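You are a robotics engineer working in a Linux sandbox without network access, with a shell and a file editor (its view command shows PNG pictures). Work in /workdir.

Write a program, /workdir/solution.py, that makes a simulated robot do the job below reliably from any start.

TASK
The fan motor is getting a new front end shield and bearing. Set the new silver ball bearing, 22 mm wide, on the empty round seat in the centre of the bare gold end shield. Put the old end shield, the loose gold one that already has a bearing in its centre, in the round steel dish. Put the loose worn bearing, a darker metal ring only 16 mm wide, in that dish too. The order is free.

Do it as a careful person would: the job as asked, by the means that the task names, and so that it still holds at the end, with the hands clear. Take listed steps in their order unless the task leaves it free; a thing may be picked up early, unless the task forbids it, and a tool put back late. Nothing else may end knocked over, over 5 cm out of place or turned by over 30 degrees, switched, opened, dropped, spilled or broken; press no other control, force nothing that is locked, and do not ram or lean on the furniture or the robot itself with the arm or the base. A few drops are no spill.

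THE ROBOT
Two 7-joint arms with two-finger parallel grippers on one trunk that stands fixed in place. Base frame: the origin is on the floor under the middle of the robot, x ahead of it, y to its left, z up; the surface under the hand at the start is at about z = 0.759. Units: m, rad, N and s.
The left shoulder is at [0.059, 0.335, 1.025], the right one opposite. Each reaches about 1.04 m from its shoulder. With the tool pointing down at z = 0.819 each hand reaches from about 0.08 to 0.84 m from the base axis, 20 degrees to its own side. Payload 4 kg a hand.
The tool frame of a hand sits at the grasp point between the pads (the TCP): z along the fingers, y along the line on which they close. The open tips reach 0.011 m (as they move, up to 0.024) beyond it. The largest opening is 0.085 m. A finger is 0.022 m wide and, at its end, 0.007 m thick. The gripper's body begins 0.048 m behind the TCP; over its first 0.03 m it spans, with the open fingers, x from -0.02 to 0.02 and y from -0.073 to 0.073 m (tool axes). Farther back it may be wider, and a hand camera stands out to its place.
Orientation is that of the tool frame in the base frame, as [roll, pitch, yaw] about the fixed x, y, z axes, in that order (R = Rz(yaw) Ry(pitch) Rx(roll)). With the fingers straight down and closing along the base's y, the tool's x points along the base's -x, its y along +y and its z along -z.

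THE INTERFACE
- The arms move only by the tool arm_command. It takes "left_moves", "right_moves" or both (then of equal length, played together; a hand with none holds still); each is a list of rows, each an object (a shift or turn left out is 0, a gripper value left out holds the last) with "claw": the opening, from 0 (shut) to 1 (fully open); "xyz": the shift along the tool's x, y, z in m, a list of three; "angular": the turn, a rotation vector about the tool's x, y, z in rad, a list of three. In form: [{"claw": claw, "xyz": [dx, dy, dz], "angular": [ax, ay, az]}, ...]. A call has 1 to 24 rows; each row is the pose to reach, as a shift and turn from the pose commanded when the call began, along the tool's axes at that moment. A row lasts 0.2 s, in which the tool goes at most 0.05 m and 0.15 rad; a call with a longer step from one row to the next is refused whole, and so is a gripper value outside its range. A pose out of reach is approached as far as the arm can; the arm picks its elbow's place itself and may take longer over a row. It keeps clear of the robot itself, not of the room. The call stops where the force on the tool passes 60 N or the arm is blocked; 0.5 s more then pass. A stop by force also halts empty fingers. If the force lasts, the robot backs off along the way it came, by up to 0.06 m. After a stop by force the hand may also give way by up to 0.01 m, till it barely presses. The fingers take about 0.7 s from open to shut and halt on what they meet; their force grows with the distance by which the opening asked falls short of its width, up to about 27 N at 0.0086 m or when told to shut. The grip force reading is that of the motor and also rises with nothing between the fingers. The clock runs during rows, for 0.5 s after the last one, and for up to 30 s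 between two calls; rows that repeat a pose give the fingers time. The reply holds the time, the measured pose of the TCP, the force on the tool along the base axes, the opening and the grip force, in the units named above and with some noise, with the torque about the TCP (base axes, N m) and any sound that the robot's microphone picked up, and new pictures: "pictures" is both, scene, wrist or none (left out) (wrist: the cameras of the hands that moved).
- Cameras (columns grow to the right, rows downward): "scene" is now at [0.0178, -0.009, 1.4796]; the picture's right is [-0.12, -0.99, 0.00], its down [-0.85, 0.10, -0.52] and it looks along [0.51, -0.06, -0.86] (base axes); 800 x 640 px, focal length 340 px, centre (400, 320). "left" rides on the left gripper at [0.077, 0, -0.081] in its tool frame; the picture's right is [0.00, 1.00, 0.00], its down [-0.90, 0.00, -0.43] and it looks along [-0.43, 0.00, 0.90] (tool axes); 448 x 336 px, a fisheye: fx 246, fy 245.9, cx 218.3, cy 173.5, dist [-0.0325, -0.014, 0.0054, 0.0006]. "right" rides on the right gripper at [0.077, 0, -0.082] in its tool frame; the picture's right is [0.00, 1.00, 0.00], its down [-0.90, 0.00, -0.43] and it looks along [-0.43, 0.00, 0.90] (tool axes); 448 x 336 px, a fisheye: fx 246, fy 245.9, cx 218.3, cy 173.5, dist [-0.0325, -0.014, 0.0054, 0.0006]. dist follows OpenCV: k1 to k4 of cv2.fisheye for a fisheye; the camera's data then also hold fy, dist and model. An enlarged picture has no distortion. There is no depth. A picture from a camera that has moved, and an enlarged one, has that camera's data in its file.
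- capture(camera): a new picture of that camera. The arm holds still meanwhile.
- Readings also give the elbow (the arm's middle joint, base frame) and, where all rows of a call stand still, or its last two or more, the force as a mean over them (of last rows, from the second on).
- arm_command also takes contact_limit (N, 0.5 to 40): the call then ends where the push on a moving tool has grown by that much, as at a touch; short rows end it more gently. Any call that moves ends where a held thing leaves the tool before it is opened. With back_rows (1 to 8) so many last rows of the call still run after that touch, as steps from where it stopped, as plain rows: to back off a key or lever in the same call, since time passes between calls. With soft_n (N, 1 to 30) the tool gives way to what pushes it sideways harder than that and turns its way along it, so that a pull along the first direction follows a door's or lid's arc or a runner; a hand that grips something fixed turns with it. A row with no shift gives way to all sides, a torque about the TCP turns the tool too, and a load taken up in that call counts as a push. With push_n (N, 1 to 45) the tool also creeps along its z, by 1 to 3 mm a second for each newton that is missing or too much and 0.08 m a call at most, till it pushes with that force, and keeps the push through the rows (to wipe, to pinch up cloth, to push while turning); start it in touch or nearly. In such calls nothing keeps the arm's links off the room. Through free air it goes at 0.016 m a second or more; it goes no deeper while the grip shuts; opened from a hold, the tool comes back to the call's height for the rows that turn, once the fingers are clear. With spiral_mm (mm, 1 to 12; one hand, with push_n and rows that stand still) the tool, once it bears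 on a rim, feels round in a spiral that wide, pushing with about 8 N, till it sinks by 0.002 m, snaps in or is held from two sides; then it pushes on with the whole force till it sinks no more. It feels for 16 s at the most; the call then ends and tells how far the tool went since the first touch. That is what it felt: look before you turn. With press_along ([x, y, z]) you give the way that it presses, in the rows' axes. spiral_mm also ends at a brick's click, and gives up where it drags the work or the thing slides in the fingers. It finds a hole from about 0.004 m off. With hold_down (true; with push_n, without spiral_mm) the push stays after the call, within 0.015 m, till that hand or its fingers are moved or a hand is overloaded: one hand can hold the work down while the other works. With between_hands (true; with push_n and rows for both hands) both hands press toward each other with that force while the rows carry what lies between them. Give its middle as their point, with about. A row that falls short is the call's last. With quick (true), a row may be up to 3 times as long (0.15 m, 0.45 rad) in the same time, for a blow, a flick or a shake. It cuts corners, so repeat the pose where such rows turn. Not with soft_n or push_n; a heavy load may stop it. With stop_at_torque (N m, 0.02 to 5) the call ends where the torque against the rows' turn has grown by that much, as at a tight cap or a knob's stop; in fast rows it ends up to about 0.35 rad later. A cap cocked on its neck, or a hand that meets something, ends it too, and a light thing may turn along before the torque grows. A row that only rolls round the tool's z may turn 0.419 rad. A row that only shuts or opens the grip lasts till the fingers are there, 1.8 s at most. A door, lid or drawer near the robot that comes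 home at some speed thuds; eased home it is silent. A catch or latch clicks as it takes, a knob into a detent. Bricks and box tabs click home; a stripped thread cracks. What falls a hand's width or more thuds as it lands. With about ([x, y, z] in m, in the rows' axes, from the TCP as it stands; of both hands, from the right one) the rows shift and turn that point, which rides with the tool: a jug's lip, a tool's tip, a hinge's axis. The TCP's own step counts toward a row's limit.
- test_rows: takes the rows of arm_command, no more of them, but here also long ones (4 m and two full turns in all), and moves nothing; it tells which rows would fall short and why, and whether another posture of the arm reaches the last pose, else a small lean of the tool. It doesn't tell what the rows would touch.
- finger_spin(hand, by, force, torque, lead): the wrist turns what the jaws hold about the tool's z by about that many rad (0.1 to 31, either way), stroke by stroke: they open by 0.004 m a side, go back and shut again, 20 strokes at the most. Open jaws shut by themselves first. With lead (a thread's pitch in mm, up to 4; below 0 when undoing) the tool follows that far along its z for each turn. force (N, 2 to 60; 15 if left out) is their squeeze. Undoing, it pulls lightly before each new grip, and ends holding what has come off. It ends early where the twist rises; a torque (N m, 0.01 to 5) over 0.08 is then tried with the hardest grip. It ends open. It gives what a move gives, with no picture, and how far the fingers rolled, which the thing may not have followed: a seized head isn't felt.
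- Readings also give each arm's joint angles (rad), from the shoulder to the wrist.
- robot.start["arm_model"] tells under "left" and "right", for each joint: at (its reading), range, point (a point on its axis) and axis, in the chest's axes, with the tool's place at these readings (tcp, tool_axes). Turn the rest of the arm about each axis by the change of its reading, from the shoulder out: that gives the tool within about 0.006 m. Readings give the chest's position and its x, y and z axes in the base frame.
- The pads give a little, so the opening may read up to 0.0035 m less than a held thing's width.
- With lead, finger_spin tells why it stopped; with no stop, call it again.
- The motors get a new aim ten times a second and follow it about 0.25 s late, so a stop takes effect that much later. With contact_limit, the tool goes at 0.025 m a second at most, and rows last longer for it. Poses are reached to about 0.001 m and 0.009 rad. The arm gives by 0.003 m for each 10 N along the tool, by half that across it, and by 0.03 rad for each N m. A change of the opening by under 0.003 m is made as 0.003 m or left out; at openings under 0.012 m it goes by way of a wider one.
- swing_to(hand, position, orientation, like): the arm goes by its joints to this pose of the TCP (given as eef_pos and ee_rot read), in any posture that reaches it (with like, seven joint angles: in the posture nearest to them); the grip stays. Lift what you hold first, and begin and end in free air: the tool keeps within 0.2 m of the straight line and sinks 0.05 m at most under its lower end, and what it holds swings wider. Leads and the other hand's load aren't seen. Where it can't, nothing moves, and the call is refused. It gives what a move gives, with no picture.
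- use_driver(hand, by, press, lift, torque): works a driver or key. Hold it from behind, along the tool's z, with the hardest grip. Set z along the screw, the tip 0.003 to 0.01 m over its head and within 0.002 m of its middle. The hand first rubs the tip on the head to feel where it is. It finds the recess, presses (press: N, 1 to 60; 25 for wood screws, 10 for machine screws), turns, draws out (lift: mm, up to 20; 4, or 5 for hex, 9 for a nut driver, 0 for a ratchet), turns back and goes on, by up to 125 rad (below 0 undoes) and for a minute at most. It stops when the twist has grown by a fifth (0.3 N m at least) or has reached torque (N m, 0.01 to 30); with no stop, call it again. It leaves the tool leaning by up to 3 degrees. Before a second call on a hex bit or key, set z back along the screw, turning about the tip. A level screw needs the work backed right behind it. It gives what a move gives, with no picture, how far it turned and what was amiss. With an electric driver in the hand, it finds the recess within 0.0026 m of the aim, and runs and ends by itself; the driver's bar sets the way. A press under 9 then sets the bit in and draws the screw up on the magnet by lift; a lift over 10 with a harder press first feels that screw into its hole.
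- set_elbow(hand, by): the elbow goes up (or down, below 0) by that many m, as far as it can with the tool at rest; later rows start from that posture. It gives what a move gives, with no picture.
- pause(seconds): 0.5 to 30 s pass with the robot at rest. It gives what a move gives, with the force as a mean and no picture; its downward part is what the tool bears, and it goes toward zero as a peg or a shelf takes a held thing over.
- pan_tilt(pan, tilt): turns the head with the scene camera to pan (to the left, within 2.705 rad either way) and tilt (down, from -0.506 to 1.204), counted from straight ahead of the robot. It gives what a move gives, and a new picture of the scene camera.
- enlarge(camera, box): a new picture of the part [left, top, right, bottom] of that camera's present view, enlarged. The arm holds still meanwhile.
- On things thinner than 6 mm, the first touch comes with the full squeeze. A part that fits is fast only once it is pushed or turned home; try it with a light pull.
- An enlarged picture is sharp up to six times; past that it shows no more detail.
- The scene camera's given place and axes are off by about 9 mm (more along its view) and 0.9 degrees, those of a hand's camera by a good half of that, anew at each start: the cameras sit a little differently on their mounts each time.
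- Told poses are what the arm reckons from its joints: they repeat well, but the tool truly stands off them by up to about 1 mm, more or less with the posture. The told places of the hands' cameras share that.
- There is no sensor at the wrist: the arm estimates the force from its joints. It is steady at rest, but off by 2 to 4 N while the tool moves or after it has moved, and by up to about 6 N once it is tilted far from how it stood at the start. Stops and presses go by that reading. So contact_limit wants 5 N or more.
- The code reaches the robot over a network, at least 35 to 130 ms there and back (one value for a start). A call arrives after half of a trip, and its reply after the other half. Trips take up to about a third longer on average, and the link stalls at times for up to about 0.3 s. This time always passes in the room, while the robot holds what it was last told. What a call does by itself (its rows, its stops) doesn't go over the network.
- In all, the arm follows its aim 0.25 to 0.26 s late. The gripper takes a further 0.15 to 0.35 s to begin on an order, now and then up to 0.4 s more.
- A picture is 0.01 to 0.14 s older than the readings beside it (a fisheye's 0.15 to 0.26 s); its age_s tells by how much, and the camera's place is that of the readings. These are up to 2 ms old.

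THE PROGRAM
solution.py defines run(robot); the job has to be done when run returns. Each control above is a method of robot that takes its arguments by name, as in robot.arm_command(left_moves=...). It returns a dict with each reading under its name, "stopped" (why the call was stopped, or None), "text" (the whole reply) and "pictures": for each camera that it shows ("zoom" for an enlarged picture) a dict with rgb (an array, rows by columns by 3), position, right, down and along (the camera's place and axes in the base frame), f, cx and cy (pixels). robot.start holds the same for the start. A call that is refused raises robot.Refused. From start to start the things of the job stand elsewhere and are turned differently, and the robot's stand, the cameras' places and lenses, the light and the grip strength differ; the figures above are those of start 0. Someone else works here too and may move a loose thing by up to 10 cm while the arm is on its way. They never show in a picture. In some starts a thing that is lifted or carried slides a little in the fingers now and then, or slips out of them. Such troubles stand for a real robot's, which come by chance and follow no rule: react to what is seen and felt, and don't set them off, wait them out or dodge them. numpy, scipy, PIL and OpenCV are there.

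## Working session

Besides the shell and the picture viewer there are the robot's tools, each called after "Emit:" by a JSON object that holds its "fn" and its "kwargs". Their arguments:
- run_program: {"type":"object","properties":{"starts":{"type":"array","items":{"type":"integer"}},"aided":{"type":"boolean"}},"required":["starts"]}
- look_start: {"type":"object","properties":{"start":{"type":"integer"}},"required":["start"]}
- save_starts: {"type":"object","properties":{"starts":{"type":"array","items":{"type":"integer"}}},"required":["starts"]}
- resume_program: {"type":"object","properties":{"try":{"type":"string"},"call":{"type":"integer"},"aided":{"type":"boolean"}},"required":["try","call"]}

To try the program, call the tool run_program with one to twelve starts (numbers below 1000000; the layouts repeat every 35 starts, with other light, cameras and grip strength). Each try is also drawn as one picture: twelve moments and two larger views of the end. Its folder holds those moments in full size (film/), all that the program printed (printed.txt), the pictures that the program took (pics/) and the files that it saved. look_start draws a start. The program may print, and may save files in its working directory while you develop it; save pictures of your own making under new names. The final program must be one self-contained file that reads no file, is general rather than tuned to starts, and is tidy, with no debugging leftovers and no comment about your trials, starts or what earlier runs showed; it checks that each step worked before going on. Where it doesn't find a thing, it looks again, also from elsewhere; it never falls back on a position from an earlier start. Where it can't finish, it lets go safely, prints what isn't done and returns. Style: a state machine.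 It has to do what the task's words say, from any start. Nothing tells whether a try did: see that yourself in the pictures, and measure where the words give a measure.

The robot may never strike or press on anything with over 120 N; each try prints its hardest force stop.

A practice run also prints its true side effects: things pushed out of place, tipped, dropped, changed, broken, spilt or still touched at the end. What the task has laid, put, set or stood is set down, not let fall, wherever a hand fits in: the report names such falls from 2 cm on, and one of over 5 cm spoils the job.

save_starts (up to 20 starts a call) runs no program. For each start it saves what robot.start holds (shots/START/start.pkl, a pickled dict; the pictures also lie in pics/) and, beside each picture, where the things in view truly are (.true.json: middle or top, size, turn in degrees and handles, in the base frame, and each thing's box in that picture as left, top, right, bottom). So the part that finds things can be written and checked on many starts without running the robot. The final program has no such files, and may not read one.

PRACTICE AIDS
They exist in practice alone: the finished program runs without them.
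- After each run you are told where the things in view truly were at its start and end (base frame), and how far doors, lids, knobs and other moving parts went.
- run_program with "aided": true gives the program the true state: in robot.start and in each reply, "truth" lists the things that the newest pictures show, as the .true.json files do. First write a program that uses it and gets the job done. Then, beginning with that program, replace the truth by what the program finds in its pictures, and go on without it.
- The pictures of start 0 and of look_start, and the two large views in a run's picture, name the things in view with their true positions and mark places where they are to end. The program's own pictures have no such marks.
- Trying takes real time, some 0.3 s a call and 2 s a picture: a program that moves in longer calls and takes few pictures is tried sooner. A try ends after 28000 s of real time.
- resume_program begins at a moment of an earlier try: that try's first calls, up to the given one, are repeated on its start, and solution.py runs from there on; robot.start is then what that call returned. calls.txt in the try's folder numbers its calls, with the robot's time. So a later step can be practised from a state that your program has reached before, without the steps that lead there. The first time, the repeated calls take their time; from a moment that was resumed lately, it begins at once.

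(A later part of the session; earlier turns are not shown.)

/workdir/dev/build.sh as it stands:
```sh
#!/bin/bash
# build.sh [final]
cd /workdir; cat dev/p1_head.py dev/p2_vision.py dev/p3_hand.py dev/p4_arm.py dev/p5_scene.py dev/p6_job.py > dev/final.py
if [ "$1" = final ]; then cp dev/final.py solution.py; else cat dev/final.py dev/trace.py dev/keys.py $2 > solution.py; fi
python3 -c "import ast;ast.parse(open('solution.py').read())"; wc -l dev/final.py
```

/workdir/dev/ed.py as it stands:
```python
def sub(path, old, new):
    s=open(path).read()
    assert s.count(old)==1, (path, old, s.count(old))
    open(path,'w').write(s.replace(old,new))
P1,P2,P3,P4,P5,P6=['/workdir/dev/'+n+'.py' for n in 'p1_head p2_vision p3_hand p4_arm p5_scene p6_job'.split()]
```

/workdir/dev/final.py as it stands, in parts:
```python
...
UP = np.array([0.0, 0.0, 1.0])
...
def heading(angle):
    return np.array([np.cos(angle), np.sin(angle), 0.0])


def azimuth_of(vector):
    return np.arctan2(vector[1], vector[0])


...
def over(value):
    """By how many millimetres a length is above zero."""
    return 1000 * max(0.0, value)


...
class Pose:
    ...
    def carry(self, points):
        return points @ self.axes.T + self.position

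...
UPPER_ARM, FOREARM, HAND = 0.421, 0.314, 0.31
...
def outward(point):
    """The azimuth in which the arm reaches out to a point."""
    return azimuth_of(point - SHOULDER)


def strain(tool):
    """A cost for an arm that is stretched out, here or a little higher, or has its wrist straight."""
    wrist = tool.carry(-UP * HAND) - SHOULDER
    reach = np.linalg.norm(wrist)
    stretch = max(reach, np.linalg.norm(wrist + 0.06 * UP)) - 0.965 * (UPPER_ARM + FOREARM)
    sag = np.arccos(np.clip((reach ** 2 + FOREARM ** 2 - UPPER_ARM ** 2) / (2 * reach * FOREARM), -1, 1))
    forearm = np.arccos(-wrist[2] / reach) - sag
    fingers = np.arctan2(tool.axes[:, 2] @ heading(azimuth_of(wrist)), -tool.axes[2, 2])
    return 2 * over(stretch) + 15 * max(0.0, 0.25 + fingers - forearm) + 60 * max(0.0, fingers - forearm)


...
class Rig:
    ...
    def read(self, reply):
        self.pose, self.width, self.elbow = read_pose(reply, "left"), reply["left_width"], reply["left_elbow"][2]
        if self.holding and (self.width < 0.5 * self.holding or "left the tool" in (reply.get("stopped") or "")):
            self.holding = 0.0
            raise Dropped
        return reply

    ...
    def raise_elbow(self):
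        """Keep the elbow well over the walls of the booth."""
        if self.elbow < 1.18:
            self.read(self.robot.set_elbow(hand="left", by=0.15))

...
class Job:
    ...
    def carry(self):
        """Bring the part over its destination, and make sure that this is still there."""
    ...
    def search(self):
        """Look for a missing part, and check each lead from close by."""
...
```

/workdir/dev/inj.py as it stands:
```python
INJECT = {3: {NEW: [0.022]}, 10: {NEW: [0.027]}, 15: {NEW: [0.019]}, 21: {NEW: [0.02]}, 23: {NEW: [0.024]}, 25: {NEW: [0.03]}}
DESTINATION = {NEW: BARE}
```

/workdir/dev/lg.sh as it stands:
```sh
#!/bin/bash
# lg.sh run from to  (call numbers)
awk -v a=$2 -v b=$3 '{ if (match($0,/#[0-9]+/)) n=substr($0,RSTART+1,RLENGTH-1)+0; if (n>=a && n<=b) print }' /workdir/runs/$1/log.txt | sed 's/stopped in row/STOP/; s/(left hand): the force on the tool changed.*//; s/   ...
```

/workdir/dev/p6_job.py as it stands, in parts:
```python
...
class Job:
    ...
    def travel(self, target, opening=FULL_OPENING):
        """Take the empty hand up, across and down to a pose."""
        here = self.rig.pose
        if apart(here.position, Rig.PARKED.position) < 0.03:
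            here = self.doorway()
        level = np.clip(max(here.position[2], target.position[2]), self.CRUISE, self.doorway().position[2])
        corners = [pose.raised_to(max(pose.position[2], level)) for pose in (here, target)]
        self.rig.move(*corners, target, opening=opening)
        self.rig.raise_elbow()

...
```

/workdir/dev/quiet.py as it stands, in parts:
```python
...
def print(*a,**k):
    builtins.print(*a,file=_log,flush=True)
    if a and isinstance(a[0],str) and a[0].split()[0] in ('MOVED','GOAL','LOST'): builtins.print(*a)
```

```bash
cd /workdir && dev/lg.sh 021_start23 38 70; cat dev/trace.py
```

```text
 #38 t94.5 arm 8 [0.5653 0.0481 0.8942] rot [-0.45 -0.52] w 0.0853 f [-0. -0. -0.] q6 0.41 el [0.28 0.28 1.38] 
 view v040 left [0.596 0.03 0.784] 0.085
 see bare end shield [0.5955 0.03 0.76 ] q0.98 sl0 err [0.5 0. 0. ] tilt 0
 view v042 left [0.595 0.054 0.767] 0.036
 see new bearing [0.596 0.0352 0.7682] q0.88B sl0 err [0. 0.2 0.2] tilt 180
== GRASP new bearing t97 #42
 grasp plan new bearing w 0.022 cost 26.5 open 0.030 [0.5963 0.0295 0.7952] tilt -25 az -86
 #43 t104.8 arm 17 [0.5966 0.0231 0.8478] rot [ 0.44 -1.52] w 0.0299 f [ 1. -0. 0.] q6 1.76 el [0.39 0.12 1.17] 
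 #45 t108.4 arm 9 8 [0.597 0.0239 0.8083] rot [ 0.44 -1.51] w 0.0299 f [-0. -0. 0.] q6 1.66 el [0.39 0.11 1.16] 
 #46 t109.9 arm 5 8 [0.5967 0.03 0.7948] rot [ 0.44 -1.51] w 0.0299 f [-0. -1. -1.] q6 1.59 el [0.39 0.11 1.17] 
 #47 t110.7 arm 1 [0.5958 0.0288 0.7961] rot [ 0.44 -1.51] w 0.0299 f [-1. -0. -1.] q6 1.62 el [0.39 0.11 1.16] 
 #48 t111.5 arm 1 [0.5968 0.0302 0.7946] rot [ 0.43 -1.52] w 0.0299 f [-2. -0. -2.] q6 1.60 el [0.39 0.11 1.16] 
 #49 t112.2 arm 1 [0.596 0.0288 0.7949] rot [ 0.44 -1.5 ] w 0.0299 f [ 0. 0. -1.] q6 1.61 el [0.39 0.11 1.16] 
 #50 t113.7 arm 3 [0.5965 0.0289 0.7952] rot [ 0.44 -1.5 ] w 0.0211 f [ 0. 0. -1.] q6 1.61 el [0.39 0.11 1.16] 
 #51 t114.9 arm 3 [0.5965 0.0154 0.8241] rot [ 0.44 -1.5 ] w 0.0211 f [ 1. 0. -1.] q6 1.70 el [0.38 0.1 1.16] 
== LAY_ASIDE new bearing t115 #51
 release plan new bearing cost 16.8 open 0.032 [0.4681 0.0049 0.7797] tilt 65 az -110
 #52 t118.8 arm 18 [0.4846 0.0289 0.8236] rot [-0.82 -1.85] w 0.0211 f [ 2. -2. -2.] q6 0.66 el [0.42 0.49 1.19] STOP 16 (left hand): the arm was blocked (forearm on something outside); the 
 !! Blocked ()
== RECOVER new bearing t119 #52
 #53 t119.6 arm 1 [0.4845 0.0308 0.832 ] rot [-0.82 -1.84] w 0.0211 f [ 2. -2. -0.] q6 0.67 el [0.41 0.49 1.19] 
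== LAY_ASIDE new bearing t120 #53
 release plan new bearing cost 15.7 open 0.032 [0.4681 0.0049 0.7797] tilt 65 az -110
 #54 t121.8 arm 6 [0.463 0.0126 0.8391] rot [-0.87 -1.91] w 0.0211 f [ 3. -2. -2.] q6 0.65 el [0.41 0.49 1.18] STOP 3 (left hand): the arm was blocked; the commanded pose is now the measured
 !! Blocked ()
== RECOVER new bearing t122 #54
 #55 t122.6 arm 1 [0.4633 0.0127 0.8492] rot [-0.86 -1.91] w 0.0211 f [ 2. -2. -3.] q6 0.66 el [0.41 0.49 1.19] 
== LAY_ASIDE new bearing t123 #55
 release plan new bearing cost 15.5 open 0.032 [0.4681 0.0049 0.7797] tilt 65 az -110
 #56 t124.7 arm 4 [ 0.4448 -0.0032 0.8571] rot [-0.95 -1.98] w 0.0211 f [ 2. -1. -0.] q6 0.66 el [0.42 0.5 1.16] STOP 3 (left hand): the arm was blocked (forearm on something outside); the c
 !! Blocked ()
== RECOVER new bearing t125 #56
 #57 t125.5 arm 1 [ 0.4444 -0.0033 0.8674] rot [-0.95 -1.98] w 0.0211 f [ 2. -3. -0.] q6 0.67 el [0.42 0.5 1.17] 
== LAY_ASIDE new bearing t126 #57
 release plan new bearing cost 15.7 open 0.032 [0.4681 0.0049 0.7797] tilt 65 az -110
 #58 t127.5 arm 2 [ 0.4357 -0.0076 0.8654] rot [-0.99 -1.98] w 0.0211 f [ 3. -1. -2.] q6 0.66 el [0.42 0.51 1.16] STOP 2 (left hand): the arm was blocked (forearm on something outside); the 
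 !! Blocked ()
== RECOVER new bearing t128 #58
 #59 t128.3 arm 1 [ 0.4355 -0.0075 0.8755] rot [-0.99 -1.98] w 0.0211 f [ 2. -3. -2.] q6 0.67 el [0.42 0.51 1.16] 
== LAY_ASIDE new bearing t128 #59
 release plan new bearing cost 15.7 open 0.032 [0.4681 0.0049 0.7797] tilt 65 az -110
 #60 t130.2 arm 2 [ 0.4299 -0.0097 0.8743] rot [-1.03 -2. ] w 0.0211 f [ 3. -2. -3.] q6 0.67 el [0.42 0.51 1.15] STOP 2 (left hand): the arm was blocked (forearm on something outside); the c
 !! Blocked ()
== RECOVER new bearing t130 #60
 #61 t130.9 arm 1 [ 0.4299 -0.0098 0.885 ] rot [-1.03 -2. ] w 0.0211 f [ 2. -3. -2.] q6 0.68 el [0.42 0.51 1.16] 
== LAY_ASIDE new bearing t131 #61
 release plan new bearing cost 15.7 open 0.032 [0.4681 0.0049 0.7797] tilt 65 az -110
 #62 t132.9 arm 2 [ 0.425 -0.0111 0.8831] rot [-1.05 -1.98] w 0.0211 f [ 4. -2. -1.] q6 0.68 el [0.42 0.51 1.15] STOP 2 (left hand): the arm was blocked (forearm on something outside); the c
 !! Blocked ()
== RECOVER new bearing t133 #62
 #63 t133.6 arm 1 [ 0.4249 -0.0113 0.8933] rot [-1.05 -1.98] w 0.0211 f [ 2. -2. -2.] q6 0.69 el [0.42 0.51 1.16] 
== LAY_ASIDE new bearing t134 #63
== LET_GO new bearing t134 #63
 #64 t139.0 arm 24 6 [ 0.4248 -0.011 0.7999] rot [-1.05 -1.98] w 0.0211 f [ 2. -1. -0.] q6 0.60 el [0.44 0.51 1.08] 
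 #65 t141.2 arm 8 6 [ 0.423 -0.0118 0.7811] rot [-1.05 -2. ] w 0.0211 f [ 3. -1. -2.] q6 0.59 el [0.44 0.51 1.07] STOP 8 
 #66 t142.7 arm 3 [ 0.4244 -0.0121 0.7808] rot [-1.05 -1.99] w 0.0316 f [ 2. -2. 0.] q6 0.59 el [0.44 0.51 1.07] 
== RECOVER None t143 #66
 #67 t144.3 arm 5 [ 0.4244 -0.0114 0.8443] rot [-1.05 -1.99] w 0.0316 f [ 2. -1. -3.] q6 0.63 el [0.43 0.52 1.12] 
== UNTWIST None t144 #67
 #68 t149.7 arm 24 [0.3772 0.1329 0.991 ] rot [-0.31 -0.16] w 0.0853 f [ 1. -1. -1.] q6 0.73 el [0.08 0.34 1.44] 
 #69 t150.8 arm 3 [0.3715 0.1474 0.9915] rot [-0.26 0. ] w 0.0853 f [-0. -0. 0.] q6 0.89 el [0.1 0.34 1.44] 
 #70 t153.3 swi 0 [0.3705 0.1484 0.9899] rot [-0.26 -0. ] w 0.0853 f [ 0. -1. -1.] q6 0.87 el [0.08 0.32 1.44] 
== INSPECT new bearing t153 #70


# ---- development tracing (not part of the final program)
import pickle, builtins
_log = open('log.txt', 'w')
def L(*a):
    builtins.print(*a, file=_log); _log.flush()
_TN={NEW:'new ball bearing',WORN:'worn bearing',OLD:'front end shield',BARE:'bare end shield',DISH:'steel parts dish'}
INJECT = {}
FAKE = {}
def tag(s): return 'E' if s.stands else 'B' if s.righted else ''
def _inject(s, f, kw):
    job = s.job; rig = job.rig
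    plan = INJECT.get(s.key, {})
    if not rig.holding or 'left_moves' not in kw or not plan.get(job.name) or 'xyz' not in kw['left_moves'][0]: return f(**kw)
    d = plan[job.name][0]; host = job.scene.parts[DESTINATION[job.name]].position
    at = lambda r: (rig.pose @ Pose(np.array(r['xyz']), turn(r['angular'])) @ job.held).position
    rows = kw['left_moves']; prev = {'xyz': [0, 0, 0], 'angular': [0, 0, 0]}
    for i, r in enumerate(rows):
        if apart(at(r), host) <= d and at(r)[2] > BENCH + 0.033:
            for u in np.linspace(0.1, 1, 10):
                q = {c: list(np.array(prev[c]) * (1 - u) + u * np.array(r[c])) for c in ('xyz', 'angular')}
                if apart(at(q), host) <= d: break
            plan[job.name].pop(0)
            f(left_moves=rows[:i] + [q]); f(left_moves=[{'claw': min(1, (rig.holding + 0.008) / 0.085)}] * 2)
            rep = f(left_moves=[{'claw': 0.0}] * 2); L('   INJECTED drop', job.name, d, np.round(at(q), 4)); _seq.append('[inj %.3f]' % d)
            return rep
        prev = r
    return f(**kw)
class _Proxy:
    def __init__(s, robot):
        s._r = robot; s.start = robot.start; s.Refused = robot.Refused; s.truth = {}; s.n = 0; s.t = 0; s.job = None
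    def __getattr__(s, k):
        f = getattr(s._r, k)
        def g(**kw):
            s.n += 1
            try: rep = _inject(s, f, kw) if k == 'arm_command' and INJECT else f(**kw)
            except s._r.Refused as e:
                L('   REFUSED', k, str(e)[:200]); builtins.print('REFUSED', k, str(e)[:100]); raise
            for t in rep.get('truth') or []: s.truth[t['name']] = t
            s.t = rep.get('t', s.t); s.rep = rep
            if k in ('arm_command', 'swing_to'):
                L('   #%d t%.1f' % (s.n, s.t), k[:3], len(kw.get('left_moves', [])), kw.get('contact_limit', ''), np.round(rep['left_eef_pos'], 4), 'rot', np.round(rep['left_ee_rot'][1:], 2), 'w', rep['left_width'], 'f', np.round(rep['left_ft_force']), 'q6 %.2f' % rep['left_joint angles'][5], 'el', np.round(rep['left_elbow'], 2), str(rep['stopped'] or '')[:110])
            return rep
        return g
def _wrap(cls, name, after):
    f = getattr(cls, name)
    def g(self, *a, **k):
        r = f(self, *a, **k); after(self, r, *a, **k); return r
    setattr(cls, name, g)
def _err(name, pose):
    t = _P.truth.get(_TN[name])
    if not t: return ''
    return 'err %s tilt %s' % (np.round(1000 * (pose.carry(UP * SHAPES[name][0].height / 2) - [t['centre'][0], t['centre'][1], np.mean(t['foot_top_z'])]), 1), t.get('tilt'))
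def _view(self, v, camera, point, radius, blockers=()):
    pickle.dump({'pic': v.picture, 'camera': (v.camera.position, v.camera.axes), 'clear': v.clear.astype(bool), 'truth': _P.truth, 'point': point,
                 'exact': v.exact, 'handled': set(_P.job.scene.handled), 'back': _P.job.scene.booth.back, 'lr': (_P.job.scene.booth.left, _P.job.scene.booth.right),
                 'parts': {k: (p.position, p.axes, SHAPES[k].index(p.shape) if p.shape in SHAPES[k] else 0, p.quality) for k, p in _P.job.scene.parts.items()}}, open('v%03d.pkl' % _P.n, 'wb'))
    L('   view v%03d' % _P.n, camera, np.round(point, 3), round(radius, 3))
_wrap(Rig, 'view', _view)
_wrap(Scene, 'sightings', lambda s, r, view, name, *a, **k: L('   see', name, *['%s q%.2f%s sl%.0f %s' % (np.round(p.position, 4), p.quality, tag(p.shape), np.degrees(p.slant), _err(name, p)) for p in r[:2]]))
_wrap(Planner, 'grasp', lambda s, r, name: L('   grasp plan NONE') if r is None else L('   grasp plan', name, 'w %.3f' % r.width, 'cost %.1f' % r.cost, 'open %.3f' % r.opening, np.round(r.tool.position, 4), 'tilt %.0f az %.0f' % (np.degrees(tilt_of(r.tool)), np.degrees(r.tool.yaw))))
_wrap(Planner, 'release', lambda s, r, name, *a: L('   release plan', name, 'cost %.1f' % r.cost, 'open %.3f' % r.opening, np.round(r.tool.position, 4), 'tilt %.0f az %.0f' % (np.degrees(tilt_of(r.tool)), np.degrees(r.tool.yaw))))
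_wrap(Job, 'measure_hold', lambda s, r: L('   hold', np.round(s.held.position * 1000, 1), 'q%.2f' % s.held.quality, 'slant %.1f' % np.degrees((s.rig.pose @ s.held).slant), _err(s.name, s.rig.pose @ s.held)))
_mc = mount_correction
def mount_correction(sightings):
    r = _mc(sightings); L('   mount', np.round(r[0].position * 1000, 1), np.round(np.degrees(Rotation.from_matrix(r[0].axes).as_rotvec()), 2), 'misfit %.2f' % (r[2] * 1000), _err(NEW, Pose(r[1] - 0.007 * UP))); return r
_seq = []
def _state(name):
    f = getattr(Job, name)
    def g(self):
        L('==', name.upper(), self.name, 't%.0f' % _P.t, '#%d' % _P.n)
        if name in ('grasp', 'search', 'lay_aside', 'calibrate', 'untwist', 'let_go'): _seq.append(name[:3] + ':' + str(self.wanted if name == 'search' else self.name)[:3] + (tag(self.scene.parts[self.name].shape) if name == 'grasp' else ''))
        if name == 'grasp' and FAKE.get(_P.key, {}).get(self.name):
            FAKE[_P.key][self.name] -= 1; p = self.scene.parts[self.name]; _seq.append('[fake]')
            if p.shape.stands: self.scene.parts[self.name] = replace(p, axes=p.axes @ turn(UP * np.pi))
            else: self.scene.parts[self.name] = replace(p, shape=replace(p.shape, righted=SHAPES[self.name][-1]))
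        try: return f(self)
        except Exception as e:
            L('   !!', type(e).__name__, e.args); _seq.append('%s(%s#%d)' % (type(e).__name__, name, _P.n)); raise
    setattr(Job, name, g)
for _s in State:
    if _s is not State.END: _state(_s.name.lower())
def run(robot):
    global _P
    _P = _Proxy(robot); job = _P.job = Job(_P)
    _P.key = _KEYS.get(tuple(np.round(robot.start['left_eef_pos'], 3)))
    job.run()
    L('booth', job.scene.booth.left, job.scene.booth.right, job.scene.booth.back)
    p = job.scene.parts
    builtins.print(' '.join(_seq[:40]), 't%.0f' % _P.t, 'seat off %.1f' % (1000 * apart(p[NEW].position, p[BARE].position)) if NEW in p and BARE in p else '')
```

```bash
cd /workdir && dev/lg.sh 021_start25 78 100; sed -n 48,56p runs/021_start23/calls.txt | cut -c1-400
```

```text
== GRASP new bearing t171 #78
 grasp plan new bearing w 0.022 cost 14.8 open 0.036 [0.4351 0.0079 0.7875] tilt -25 az -107
 #79 t184.8 arm 22 [ 0.4306 -0.0049 0.8555] rot [ 0.45 -1.87] w 0.036 f [ 0. -2. -0.] q6 1.58 el [0.37 0.16 1.25] 
 #80 t187.1 arm 9 8 [ 0.4318 -0.0041 0.8151] rot [ 0.44 -1.87] w 0.036 f [-1. -2. -0.] q6 1.50 el [0.38 0.15 1.24] 
 #81 t189.9 arm 11 8 [0.4349 0.008 0.7878] rot [ 0.44 -1.87] w 0.036 f [ 0. -2. -1.] q6 1.45 el [0.39 0.15 1.23] 
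 #82 t191.6 arm 3 [0.4348 0.0079 0.7879] rot [ 0.44 -1.87] w 0.0216 f [ 0. -2. -0.] q6 1.45 el [0.38 0.15 1.23] 
 #83 t193.0 arm 4 [0.4341 0.0077 0.8248] rot [ 0.44 -1.87] w 0.0216 f [ 0. -2. -1.] q6 1.51 el [0.38 0.16 1.24] 
== LAY_ASIDE new bearing t193 #83
 release plan new bearing cost 7.0 open 0.032 [0.4645 0.0466 0.7797] tilt 65 az -106
 #84 t198.1 arm 17 [0.4462 0.043 0.8185] rot [-1.08 -1.88] w 0.0213 f [-3. 3. -2.] q6 0.81 el [0.39 0.59 0.98] STOP 17 (left hand): the arm was blocked (forearm on something outside); the co
 !! Blocked ()
== RECOVER new bearing t198 #84
 #85 t198.8 arm 1 [0.446 0.0428 0.8279] rot [-1.08 -1.89] w 0.0213 f [-2. 3. -2.] q6 0.82 el [0.39 0.59 0.99] 
== LAY_ASIDE new bearing t199 #85
 release plan new bearing cost 7.1 open 0.032 [0.4645 0.0466 0.7797] tilt 65 az -106
 #86 t199.8 arm 1 [0.4604 0.0455 0.8277] rot [-1.13 -1.87] w 0.0213 f [ 2. 2. -4.] q6 0.85 el [0.39 0.59 0.97] 
 #87 t200.9 arm 9 8 [0.4602 0.046 0.8207] rot [-1.12 -1.88] w 0.0213 f [-2. 3. -2.] q6 0.85 el [0.39 0.59 0.97] STOP 3 (left hand): the arm was blocked (forearm on something outside); the co
 #88 t201.7 arm 1 [0.4599 0.046 0.8295] rot [-1.12 -1.88] w 0.0213 f [-2. 3. -2.] q6 0.85 el [0.39 0.59 0.97] 
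== LAY_ASIDE new bearing t202 #88
 release plan new bearing cost 7.1 open 0.032 [0.4651 0.0213 0.7797] tilt 65 az -108
 #89 t202.9 arm 1 [0.4604 0.0456 0.8303] rot [-1.12 -1.87] w 0.0213 f [-3. 4. -2.] q6 0.85 el [0.39 0.59 0.97] STOP 1 (left hand): the arm was blocked (forearm on something outside); the com
 !! Blocked ()
== RECOVER new bearing t203 #89
 #90 t203.7 arm 1 [0.4569 0.0452 0.834 ] rot [-1.13 -1.84] w 0.0213 f [-8. 0. -9.] q6 0.85 el [0.39 0.59 0.98] 
== LAY_ASIDE new bearing t204 #90
 release plan new bearing cost 7.2 open 0.032 [0.4651 0.0213 0.7797] tilt 65 az -108
 #91 t204.6 arm 1 [0.458 0.0447 0.8355] rot [-1.13 -1.85] w 0.0213 f [-2. 3. -2.] q6 0.85 el [0.39 0.59 0.98] STOP 1 (left hand): the arm was blocked (forearm on something outside); the comm
 !! Blocked ()
== RECOVER new bearing t205 #91
 #92 t205.4 arm 1 [0.4568 0.0434 0.8415] rot [-1.14 -1.83] w 0.0213 f [-3. 3. -2.] q6 0.85 el [0.39 0.59 0.98] 
== LAY_ASIDE new bearing t205 #92
 release plan new bearing cost 7.2 open 0.032 [0.4651 0.0213 0.7797] tilt 65 az -108
 #93 t206.5 arm 1 [0.4568 0.0436 0.8412] rot [-1.13 -1.84] w 0.0213 f [-1. 2. -3.] q6 0.85 el [0.39 0.59 0.98] STOP 1 (left hand): the arm was blocked (forearm on something outside); the com
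 !! Blocked ()
== RECOVER new bearing t206 #93
 #94 t207.3 arm 1 [0.4543 0.0431 0.8487] rot [-1.14 -1.82] w 0.0213 f [-3. 4. -4.] q6 0.85 el [0.39 0.59 0.99] 
== LAY_ASIDE new bearing t207 #94
 release plan new bearing cost 7.3 open 0.032 [0.4651 0.0213 0.7797] tilt 65 az -108
 #95 t208.4 arm 1 [0.4544 0.0429 0.8493] rot [-1.14 -1.84] w 0.0213 f [-2. 3. -3.] q6 0.86 el [0.39 0.59 0.98] STOP 1 (left hand): the arm was blocked (forearm on something outside); the com
 !! Blocked ()
== RECOVER new bearing t208 #95
 #96 t209.2 arm 1 [0.4527 0.0423 0.8557] rot [-1.14 -1.82] w 0.0213 f [-1. 4. -3.] q6 0.86 el [0.39 0.59 0.99] 
== LAY_ASIDE new bearing t209 #96
== LET_GO new bearing t209 #96
 #97 t210.8 arm 22 6 [0.4553 0.0433 0.8429] rot [-1.13 -1.84] w 0.0213 f [-2. 2. -3.] q6 0.85 el [0.39 0.59 0.98] STOP 6 (left hand): the arm was blocked (forearm on something outside); the 
 #98 t212.3 arm 3 [0.4552 0.0432 0.8429] rot [-1.13 -1.84] w 0.0324 f [-3. 3. -3.] q6 0.85 el [0.39 0.59 0.98] 
== RECOVER None t212 #98
 #99 t213.1 arm 1 [0.4546 0.0431 0.853 ] rot [-1.13 -1.84] w 0.0324 f [-2. 2. -4.] q6 0.85 el [0.39 0.59 0.99] 
== UNTWIST None t213 #99
 #100 t214.4 arm 24 [0.452 0.0425 0.9205] rot [-1.13 -1.84] w 0.0849 f [-2. 4. -2.] q6 0.89 el [0.39 0.59 1.04] STOP 4 (left hand): the arm was blocked; the commanded pose is now the measure
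48 109.9 s arm_command
49 110.7 s arm_command
50 111.5 s arm_command
51 112.2 s arm_command
52 113.7 s arm_command
53 114.9 s arm_command
54 118.8 s arm_command
55 119.6 s arm_command
56 121.8 s arm_command
```

```bash
cd /workdir && cat > dev/e24.py <<'EOF'
import re,glob,numpy as np
exec(open('dev/final.py').read())
rows=[]
for f in sorted(glob.glob('runs/0*/log.txt')):
    t=open(f).read()
    m=re.search(r'booth (\S+) (\S+)',t)
    if not m: continue
    left=float(m.group(1))
    for l in t.splitlines():
        m=re.search(r'#(\d+) t.*arm .*?\[(.*?)\] rot \[(.*?)\] w.* el \[(.*?)\](.*)',l)
        if not m: continue
        p=np.array(m.group(2).split(),float); r=np.array(m.group(3).split(),float); e=np.array(m.group(4).split(),float)
        tool=Pose(p,Rotation.from_euler('xyz',[np.pi,r[0],r[1]]).as_matrix())
        w=tool.carry(-UP*HAND)
        lat=tool.axes[:,2]@np.cross(UP,heading(outward(w)))
        rows.append((f,int(m.group(1)),lat,e,w,left,'forearm' in m.group(5) or 'elbow' in m.group(5),r,p))
lat=np.array([r[2] for r in rows]); e=np.array([r[3] for r in rows])
for a in np.arange(-1,1,0.1):
    k=(lat>=a)&(lat<a+.1)
    if k.sum(): print('%.1f n=%d'%(a,k.sum()),'y',np.round(np.percentile(e[k,1],[0,50,100]),2),'z',np.round(np.percentile(e[k,2],[0,50,100]),2),'hits',sum(r[6] for r,kk in zip(rows,k) if kk))
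seen=set()
for r in rows:
    if r[6] and r[0] not in seen: seen.add(r[0]); print(r[0],r[1],'lat %.2f'%r[2],r[3],np.round(r[4],2),round(r[5],3),r[7])
print()
for r in rows:
    if r[7][0]<-0.95 and r[8][2]<0.79 and '021' not in r[0]: print(r[0][5:-8],r[1],'lat %.2f'%r[2],r[3],np.round(r[4],2),round(r[5],3),r[7],np.round(r[8],2)) if (r[0],round(r[2],1)) not in seen else 0; seen.add((r[0],round(r[2],1)))
EOF
python3 dev/e24.py
```

```text
-0.9 n=65 y [0.47 0.58 0.59] z [0.97 1.07 1.16] hits 23
-0.8 n=7 y [0.11 0.49 0.5 ] z [1.13 1.18 1.19] hits 2
-0.7 n=7 y [0.11 0.29 0.37] z [1.06 1.12 1.2 ] hits 0
-0.6 n=24 y [0.26 0.37 0.44] z [1.05 1.14 1.24] hits 0
-0.5 n=22 y [0.19 0.27 0.39] z [1.18 1.29 1.33] hits 0
-0.4 n=97 y [0.1  0.31 0.43] z [1.17 1.26 1.32] hits 0
-0.3 n=285 y [0.18 0.35 0.49] z [1.17 1.24 1.34] hits 0
-0.2 n=307 y [0.12 0.33 0.47] z [1.16 1.26 1.37] hits 0
-0.1 n=2271 y [-0.08  0.24  0.69] z [1.08 1.3  1.44] hits 0
-0.0 n=2159 y [-0.08  0.24  0.49] z [1.08 1.31 1.45] hits 0
0.1 n=414 y [-0.07  0.24  0.45] z [1.12 1.31 1.45] hits 0
0.2 n=108 y [0.03 0.1  0.41] z [1.14 1.27 1.44] hits 0
0.3 n=60 y [-0.06  0.11  0.34] z [1.15 1.25 1.44] hits 0
0.4 n=69 y [-0.05  0.12  0.21] z [1.18 1.27 1.33] hits 0
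0.5 n=7 y [-0.02 -0.01  0.09] z [1.15 1.19 1.35] hits 0
0.6 n=4 y [-0.03  0.02  0.03] z [1.08 1.15 1.25] hits 0
0.7 n=2 y [0. 0. 0.] z [1.16 1.16 1.17] hits 0
0.8 n=204 y [-0.09 -0.06  0.13] z [1.04 1.17 1.32] hits 0
0.9 n=6 y [-0.05 -0.05 -0.03] z [1.2  1.2  1.25] hits 0
runs/021_start23/log.txt 52 lat -0.73 [0.42 0.49 1.19] [0.55 0.25 1.04] 0.368 [-0.82 -1.85]
runs/021_start25/log.txt 51 lat -0.86 [0.39 0.58 1.07] [0.53 0.32 0.96] 0.416 [-1.09 -1.85]

015_start13 106 lat -0.03 [ 0.16 -0.03  1.21] [0.3  0.   0.93] 0.368 [-1.06 -0.97] [ 0.46 -0.22  0.78]
016_start12 121 lat 0.89 [ 0.06 -0.07  1.15] [ 0.26 -0.13  0.92] 0.368 [-1.13  0.58] [0.5  0.02 0.79]
016_start22 152 lat 0.87 [0.31 0.02 1.18] [ 0.48 -0.07  0.94] 0.356 [-1.05  0.84] [0.66 0.13 0.78]
016_start22 223 lat 0.84 [ 0.11 -0.07  1.15] [ 0.32 -0.11  0.92] 0.356 [-1.12  0.88] [0.5  0.11 0.78]
016_start22 340 lat -0.89 [0.43 0.53 1.02] [0.57 0.27 0.92] 0.356 [-1.13 -1.89] [0.49 0.   0.79]
016_start7 31 lat 0.86 [0.34 0.07 1.2 ] [0.5  0.01 0.93] 0.416 [-1.06  0.75] [0.7  0.2  0.78]
017_start22 92 lat 0.87 [0.3  0.02 1.18] [ 0.48 -0.07  0.93] 0.356 [-1.06  0.84] [0.66 0.13 0.78]
017_start7 101 lat 0.90 [ 0.09 -0.05  1.2 ] [0.21 0.04 0.92] 0.416 [-1.13  0.59] [0.44 0.19 0.79]
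017_start7 114 lat 0.85 [0.29 0.04 1.23] [ 0.28 -0.02  0.92] 0.416 [-1.13  0.9 ] [0.45 0.2  0.79]
018_start3 132 lat 0.85 [ 0.06 -0.07  1.16] [ 0.29 -0.08  0.94] 0.416 [-1.07  0.77] [0.48 0.11 0.79]
018_start3 159 lat 0.87 [ 0.   -0.08  1.06] [ 0.28 -0.08  0.92] 0.416 [-1.13  0.77] [0.48 0.12 0.79]
020_start10 48 lat 0.89 [ 0.16 -0.05  1.17] [ 0.33 -0.13  0.92] 0.364 [-1.14  0.72] [0.54 0.06 0.79]
020_start19 62 lat 0.89 [ 0.05 -0.07  1.15] [ 0.25 -0.13  0.92] 0.372 [-1.13  0.58] [0.49 0.02 0.79]
```

```bash
cd /workdir && python3 - <<'EOF'
exec(open('dev/ed.py').read())
sub(P3,'''    """A cost for an arm that is stretched out, here or a little higher, or has its wrist straight."""''',
'''    """A cost for an arm that is stretched out, has its wrist straight, or swings its elbow out to the wall."""''')
sub(P3,'''    return 2 * over(stretch) + 15 * max(0.0, 0.25 + fingers - forearm) + 60 * max(0.0, fingers - forearm)''',
'''    rightward = tool.axes[:, 2] @ heading(azimuth_of(wrist) - np.pi / 2)
    return (2 * over(stretch) + 15 * max(0.0, 0.25 + fingers - forearm) + 60 * max(0.0, fingers - forearm)
            + 150 * max(0.0, rightward - 0.5))''')
sub(P6,'''        here = self.rig.pose
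        with suppress(Blocked):
            if self.rig.holding:
                self.misses += 1
''','''        here = self.rig.pose
        with suppress(Blocked):
            self.rig.raise_elbow()
            if self.rig.holding:
                self.misses += 1
''')
EOF
dev/lg.sh 021_start21 37 112 | grep -v "view\|see bare" | cut -c1-125
```

```text
 #37 t90.6 arm 2 [0.6354 0.1092 0.8451] rot [-0.22 -0.37] w 0.0 f [ 2. -1. 1.] q6 0.76 el [0.35 0.28 1.32] 
== INSPECT new bearing t91 #37
 #38 t92.4 arm 6 [0.6053 0.1034 0.8954] rot [-0.45 -0.39] w 0.0847 f [ 3. -2. 1.] q6 0.43 el [0.28 0.29 1.38] 
 see new bearing [0.6356 0.1077 0.7665] q0.91 sl18 err [ 0.6 -0.3 0.4] tilt 18
== GRASP new bearing t95 #42
 grasp plan new bearing w 0.022 cost 45.0 open 0.027 [0.6375 0.104 0.7961] tilt 10 az -79
 #43 t108.5 arm 14 [0.6379 0.1103 0.8495] rot [-0.16 -1.38] w 0.0269 f [ 1. -1. -1.] q6 1.13 el [0.41 0.35 1.26] 
 #44 t110.9 arm 9 8 [0.638 0.105 0.8082] rot [-0.16 -1.38] w 0.0269 f [ 1. -1. 1.] q6 1.04 el [0.42 0.34 1.24] 
 #45 t112.7 arm 5 8 [0.6378 0.1038 0.8028] rot [-0.16 -1.38] w 0.0269 f [-0. -1. 3.] q6 1.03 el [0.42 0.34 1.24] STOP 5 
 #46 t114.1 arm 4 [0.6382 0.1114 0.849 ] rot [-0.17 -1.38] w 0.0269 f [ 1. -2. -0.] q6 1.12 el [0.41 0.35 1.26] 
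== INSPECT new bearing t114 #46
 #47 t117.5 arm 14 [0.6046 0.1025 0.8947] rot [-0.45 -0.4 ] w 0.0853 f [-0. 0. 0.] q6 0.41 el [0.28 0.29 1.38] 
 see new bearing [0.6357 0.1078 0.7664] q0.92 sl18 err [ 0.7 -0.2 0.2] tilt 18
== GRASP new bearing t120 #51
 grasp plan new bearing w 0.022 cost 56.4 open 0.027 [0.6376 0.1041 0.796 ] tilt 10 az -79
 #52 t136.3 arm 14 [0.6377 0.1109 0.8488] rot [-0.16 -1.38] w 0.0272 f [ 2. -0. 0.] q6 1.11 el [0.41 0.35 1.26] 
 #53 t138.7 arm 9 8 [0.6381 0.1038 0.8087] rot [-0.17 -1.38] w 0.0272 f [ 3. -1. 0.] q6 1.04 el [0.42 0.34 1.24] 
 #54 t140.6 arm 5 8 [0.6383 0.1041 0.8026] rot [-0.17 -1.38] w 0.0272 f [ 1. -1. 0.] q6 1.02 el [0.42 0.34 1.24] STOP 5 
 #55 t142.1 arm 4 [0.6379 0.1109 0.8487] rot [-0.17 -1.38] w 0.0272 f [ 1. -1. -0.] q6 1.12 el [0.41 0.35 1.26] 
== INSPECT new bearing t142 #55
 #56 t145.5 arm 14 [0.6051 0.1026 0.8951] rot [-0.44 -0.4 ] w 0.0853 f [ 0. -0. -0.] q6 0.43 el [0.28 0.29 1.38] 
 see new bearing [0.6364 0.1085 0.7662] q0.93 sl18 err [ 0.3 0.5 -0. ] tilt 18
== GRASP new bearing t148 #60
 grasp plan new bearing w 0.022 cost 57.2 open 0.027 [0.6371 0.1092 0.7963] tilt 20 az -79
 #61 t172.2 arm 13 [0.635 0.1238 0.8486] rot [-0.35 -1.38] w 0.0272 f [ 2. -0. -1.] q6 0.94 el [0.4 0.41 1.26] 
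 #62 t174.6 arm 9 8 [0.6379 0.1093 0.8098] rot [-0.34 -1.38] w 0.0272 f [ 2. -2. -1.] q6 0.87 el [0.42 0.4 1.24] 
 #63 t176.3 arm 5 8 [0.6378 0.1096 0.8033] rot [-0.34 -1.37] w 0.0272 f [ 4. -2. 1.] q6 0.86 el [0.42 0.4 1.23] STOP 5 
 #64 t177.7 arm 4 [0.6348 0.1239 0.8492] rot [-0.35 -1.37] w 0.0272 f [ 2. 0. -1.] q6 0.94 el [0.4 0.42 1.26] 
== INSPECT new bearing t178 #64
 #65 t180.9 arm 13 [0.606 0.1032 0.8951] rot [-0.45 -0.4 ] w 0.0853 f [ 1. -0. 0.] q6 0.41 el [0.28 0.29 1.38] 
 see new bearing [0.6365 0.1083 0.7666] q0.93 sl18 err [0.4 0.3 0.5] tilt 18
== GRASP new bearing t183 #69
 grasp plan new bearing w 0.022 cost 66.8 open 0.027 [0.6372 0.1091 0.7968] tilt 20 az -79
 #70 t204.2 arm 13 [0.6357 0.1227 0.8494] rot [-0.35 -1.37] w 0.0272 f [ 1. -1. -2.] q6 0.95 el [0.4 0.41 1.26] 
 #71 t206.6 arm 9 8 [0.6366 0.1099 0.8095] rot [-0.35 -1.37] w 0.0272 f [ 1. -2. -0.] q6 0.86 el [0.41 0.4 1.24] 
 #72 t208.4 arm 5 8 [0.6371 0.1095 0.8029] rot [-0.35 -1.37] w 0.0272 f [ 0. -3. -0.] q6 0.84 el [0.42 0.4 1.24] STOP 5 
 #73 t209.8 arm 4 [0.6365 0.1234 0.8496] rot [-0.35 -1.37] w 0.0272 f [ 1. -2. -2.] q6 0.94 el [0.4 0.41 1.26] 
== INSPECT new bearing t210 #73
 #74 t213.0 arm 13 [0.6053 0.1039 0.8951] rot [-0.45 -0.4 ] w 0.0853 f [ 1. 0. -0.] q6 0.42 el [0.28 0.29 1.38] 
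 see new bearing [0.6369 0.1089 0.7664] q0.93 sl18 err [ 0.8 -0. 0.2] tilt 18
== GRASP new bearing t215 #78
 grasp plan new bearing w 0.022 cost 69.3 open 0.027 [0.6359 0.105 0.796 ] tilt 10 az -90
 #79 t240.7 arm 15 [0.6347 0.1116 0.8482] rot [-0.17 -1.58] w 0.0269 f [ 2. -0. -1.] q6 1.06 el [0.4 0.36 1.27] 
 #80 t242.9 arm 8 8 [0.6365 0.1052 0.8096] rot [-0.17 -1.58] w 0.0269 f [ 1. -0. 0.] q6 0.98 el [0.42 0.35 1.25] 
 #81 t244.5 arm 5 8 [0.6353 0.1044 0.7954] rot [-0.17 -1.58] w 0.0269 f [ 3. -1. 1.] q6 0.95 el [0.42 0.35 1.24] 
 #82 t245.3 arm 1 [0.6366 0.1052 0.7966] rot [-0.17 -1.58] w 0.0269 f [ 3. -1. -0.] q6 0.96 el [0.42 0.35 1.24] 
 #83 t246.1 arm 1 [0.6355 0.1053 0.7954] rot [-0.17 -1.58] w 0.0269 f [ 3. -1. -0.] q6 0.95 el [0.42 0.35 1.24] 
 #84 t246.8 arm 1 [0.6355 0.104 0.7965] rot [-0.17 -1.58] w 0.0269 f [ 3. -1. -1.] q6 0.97 el [0.42 0.35 1.24] 
 #85 t248.5 arm 3 [0.6362 0.1037 0.799 ] rot [-0.17 -1.58] w 0.0 f [ 2. -1. 4.] q6 0.97 el [0.42 0.35 1.24] 
 #86 t250.7 arm 3 [0.6361 0.1038 0.7991] rot [-0.17 -1.58] w 0.0269 f [ 3. -1. -0.] q6 0.98 el [0.42 0.35 1.24] 
 #87 t252.1 arm 4 [0.6345 0.1124 0.8464] rot [-0.17 -1.58] w 0.0269 f [ 1. -3. -2.] q6 1.05 el [0.4 0.36 1.27] 
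== INSPECT new bearing t252 #87
 #88 t255.7 arm 15 [0.6062 0.1042 0.8954] rot [-0.45 -0.4 ] w 0.0847 f [ 2. 1. -0.] q6 0.41 el [0.28 0.28 1.38] 
 see new bearing [0.6483 0.1096 0.7661] q0.91 sl15 err [0.6 0.5 0.5] tilt 16
== GRASP new bearing t258 #92
 grasp plan new bearing w 0.022 cost 44.5 open 0.027 [0.6444 0.105 0.7947] tilt -6 az 60
 #93 t280.2 arm 19 [0.6443 0.105 0.8466] rot [0.1 1.05] w 0.0272 f [ 1. -2. -0.] q6 1.15 el [0.38 0.23 1.28] 
 #94 t282.4 arm 8 8 [0.6446 0.1048 0.8084] rot [0.11 1.05] w 0.0272 f [ 2. -3. -0.] q6 1.06 el [0.39 0.23 1.27] 
 #95 t284.0 arm 5 8 [0.6437 0.1046 0.7942] rot [0.1 1.05] w 0.0272 f [ 2. -3. -1.] q6 1.04 el [0.39 0.22 1.26] 
 #96 t284.8 arm 1 [0.6451 0.1057 0.7947] rot [0.11 1.05] w 0.0272 f [ 2. -3. -1.] q6 1.03 el [0.39 0.23 1.26] 
 #97 t285.6 arm 1 [0.6438 0.105 0.7944] rot [0.1 1.06] w 0.0272 f [ 2. -3. -1.] q6 1.04 el [0.39 0.22 1.26] 
 #98 t287.1 arm 3 [0.6439 0.1049 0.7947] rot [0.1 1.05] w 0.0218 f [ 2. -2. -1.] q6 1.04 el [0.39 0.22 1.26] 
 #99 t288.3 arm 3 [0.6441 0.1051 0.8287] rot [0.1 1.05] w 0.0218 f [ 1. -2. -2.] q6 1.11 el [0.38 0.23 1.28] 
== CARRY new bearing t288 #99
 release plan new bearing cost 23.7 open 0.027 [0.6254 0.0977 0.7933] tilt 9 az -23
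 #100 t292.1 arm 16 [0.6253 0.097 0.8232] rot [-0.16 -0.39] w 0.0218 f [ 0. 0. -1.] q6 0.81 el [0.37 0.26 1.31] 
== SET_DOWN new bearing t293 #102
 hold [10.3 -0.1 28.5] q0.94 slant 0.6 err [ 0.1 0.5 -0.5] tilt 1
 release plan new bearing cost 26.0 open 0.027 [0.6234 0.0992 0.7935] tilt 10 az -23
 #105 t295.6 arm 1 [0.6232 0.0994 0.8229] rot [-0.17 -0.4 ] w 0.0218 f [ 0. 0. -1.] q6 0.78 el [0.36 0.26 1.31] 
 #106 t297.2 arm 5 8 [0.6241 0.1 0.8015] rot [-0.17 -0.4 ] w 0.0218 f [ 0. -1. 1.] q6 0.74 el [0.37 0.26 1.3 ] 
 #107 t298.0 arm 1 [0.6233 0.0998 0.8024] rot [-0.17 -0.39] w 0.0218 f [-1. -0. 1.] q6 0.73 el [0.37 0.26 1.3 ] 
 #108 t298.8 arm 1 [0.6235 0.0981 0.8012] rot [-0.17 -0.39] w 0.0218 f [-0. -1. 1.] q6 0.73 el [0.37 0.26 1.3 ] 
 #109 t299.6 arm 1 [0.6231 0.0988 0.8014] rot [-0.17 -0.39] w 0.0218 f [ 0. -1. -0.] q6 0.74 el [0.37 0.26 1.3 ] 
 #110 t301.6 arm 10 6 [0.6238 0.0991 0.7938] rot [-0.17 -0.4 ] w 0.0218 f [-0. 1. 1.] q6 0.72 el [0.37 0.26 1.3 ] STOP 7 
 #111 t303.1 arm 3 [0.6239 0.0991 0.7939] rot [-0.17 -0.4 ] w 0.0265 f [0. 1. 1.] q6 0.72 el [0.37 0.26 1.3 ] 
 #112 t304.5 arm 3 [0.6238 0.0989 0.8232] rot [-0.17 -0.4 ] w 0.0272 f [ 2. -0. -0.] q6 0.78 el [0.36 0.26 1.31] 
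== INSPECT new bearing t304 #112
```

```bash
cd /workdir && dev/build.sh dev dev/inj.py
```

```text
1416 dev/final.py
```

Emit:
{"fn": "run_program", "kwargs": {"starts": [23,25], "aided": true}}

```text
start 23: the program ran to its end; ended at 212 s after 107 calls; force stops 0; side effects: none; picture: runs/022_start23/film.png
truly, at the start (base frame, m): worn bearing middle [0.716, 0.137, 0.763], turned 18.0 degrees; steel parts dish middle [0.605, -0.203, 0.781], turned -79.0 degrees; front end shield middle [0.74, 0.051, 0.772], turned -38.0 degrees; dish top [0.605, -0.203, 0.774], turned -79.0 degrees; new ball bearing middle [0.608, 0.145, 0.763], turned -169.0 degrees; bearing seat top [0.595, 0.03, 0.767], turned -90.0 degrees; plain yoke clamp middle [0.668, -0.071, 0.763], turned 22.0 degrees; bare end shield middle [0.595, 0.03, 0.772], turned -90.0 degrees; steel-bushed yoke clamp middle [0.732, -0.304, 0.763], turned -40.0 degrees; cross-head screwdriver middle [0.805, -0.222, 0.771], turned 43.0 degrees; green motor lead middle [0.816, -0.153, 0.768]; left front guard clip middle [0.748, 0.242, 0.838], turned to 90.0 degrees (shut 0.0, open 90.0); base cap middle [0.826, -0.271, 0.764], turned -90.0 degrees
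truly, at the end (base frame, m): steel parts dish middle [0.605, -0.203, 0.781], turned -79.0 degrees; front end shield middle [0.74, 0.051, 0.772], turned -38.0 degrees; dish top [0.605, -0.203, 0.774], turned -79.0 degrees; new ball bearing middle [0.595, 0.03, 0.771], turned 77.0 degrees; bearing seat top [0.595, 0.03, 0.767], turned -90.0 degrees; meter switch middle [0.616, -0.56, 0.782], turned to 0.0 degrees (shut 0.0, open 90.0)
truly, parts that move: left front guard clip turns from 0 (shut) to 90 (open) degrees: 90 at the start, 90 to 90 on the way, 90 at the end; meter switch turns from 0 (shut) to 90 (open) degrees: 0 at the start, 0 to 0 on the way, 0 at the end; right front guard clip turns from 0 (shut) to 90 (open) degrees: 90 at the start, 90 to 90 on the way, 90 at the end; rotor shaft turns from 0 (shut) to 360 (open) degrees: 0 at the start, 0 to 0 on the way, 0 at the end
cal:Non gra:new [inj 0.024] Dropped(carry#37) gra:newB lay:new gra:newE lay:new gra:new t212 seat off 0.2

start 25: the program ran to its end; ended at 273 s after 123 calls; force stops 0; side effects: none; picture: runs/022_start25/film.png
truly, at the start (base frame, m): steel parts dish middle [0.615, -0.12, 0.781], turned -90.0 degrees; front end shield middle [0.74, 0.101, 0.772], turned -38.0 degrees; dish top [0.615, -0.12, 0.774], turned -90.0 degrees; new ball bearing middle [0.565, 0.179, 0.763], turned -117.0 degrees; bearing seat top [0.586, 0.096, 0.767], turned -155.0 degrees; bare end shield middle [0.586, 0.096, 0.772], turned -155.0 degrees; left front guard clip middle [0.748, 0.292, 0.838], turned to 90.0 degrees (shut 0.0, open 90.0); motor cover middle [0.814, 0.236, 0.865], turned -3.0 degrees; plain yoke clamp middle [0.668, -0.021, 0.763], turned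 22.0 degrees; motor cowl middle [0.851, 0.205, 0.815], turned -95.0 degrees
truly, at the end (base frame, m): steel parts dish middle [0.615, -0.12, 0.781], turned -90.0 degrees; front end shield middle [0.74, 0.101, 0.772], turned -38.0 degrees; dish top [0.615, -0.12, 0.774], turned -90.0 degrees; new ball bearing middle [0.588, 0.099, 0.771], turned 59.0 degrees; bearing seat top [0.588, 0.099, 0.767], turned -163.0 degrees; meter switch middle [0.616, -0.51, 0.782], turned to 0.0 degrees (shut 0.0, open 90.0); left front guard clip middle [0.748, 0.292, 0.838], turned to 90.0 degrees (shut 0.0, open 90.0)
truly, parts that move: left front guard clip turns from 0 (shut) to 90 (open) degrees: 90 at the start, 90 to 90 on the way, 90 at the end; meter switch turns from 0 (shut) to 90 (open) degrees: 0 at the start, 0 to 0 on the way, 0 at the end; right front guard clip turns from 0 (shut) to 90 (open) degrees: 90 at the start, 90 to 90 on the way, 90 at the end; rotor shaft turns from 0 (shut) to 360 (open) degrees: 0 at the start, 0 to 0 on the way, 0 at the end
cal:Non gra:new [inj 0.030] Dropped(carry#35) gra:newB gra:newB lay:new Dropped(lay_aside#58) gra:newB lay:new gra:newE lay:new gra:new t273 seat off 0.1
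```

```bash
cd /workdir && cp -r dev/v3 dev/v4 && cp dev/p?_*.py dev/v4/ && dev/build.sh dev && tail -5 solution.py | cut -c1-150
```

```text
1416 dev/final.py
    job.run()
    L('booth', job.scene.booth.left, job.scene.booth.right, job.scene.booth.back)
    p = job.scene.parts
    builtins.print(' '.join(_seq[:40]), 't%.0f' % _P.t, 'seat off %.1f' % (1000 * apart(p[NEW].position, p[BARE].position)) if NEW in p and BARE in p 
_KEYS = {(0.48, 0.254, 1.022): 0, (0.499, 0.216, 1.043): 1, (0.422, 0.182, 1.065): 2, (0.424, 0.176, 1.1): 3, (0.426, 0.173, 1.122): 4, (0.406, 0.215,
```

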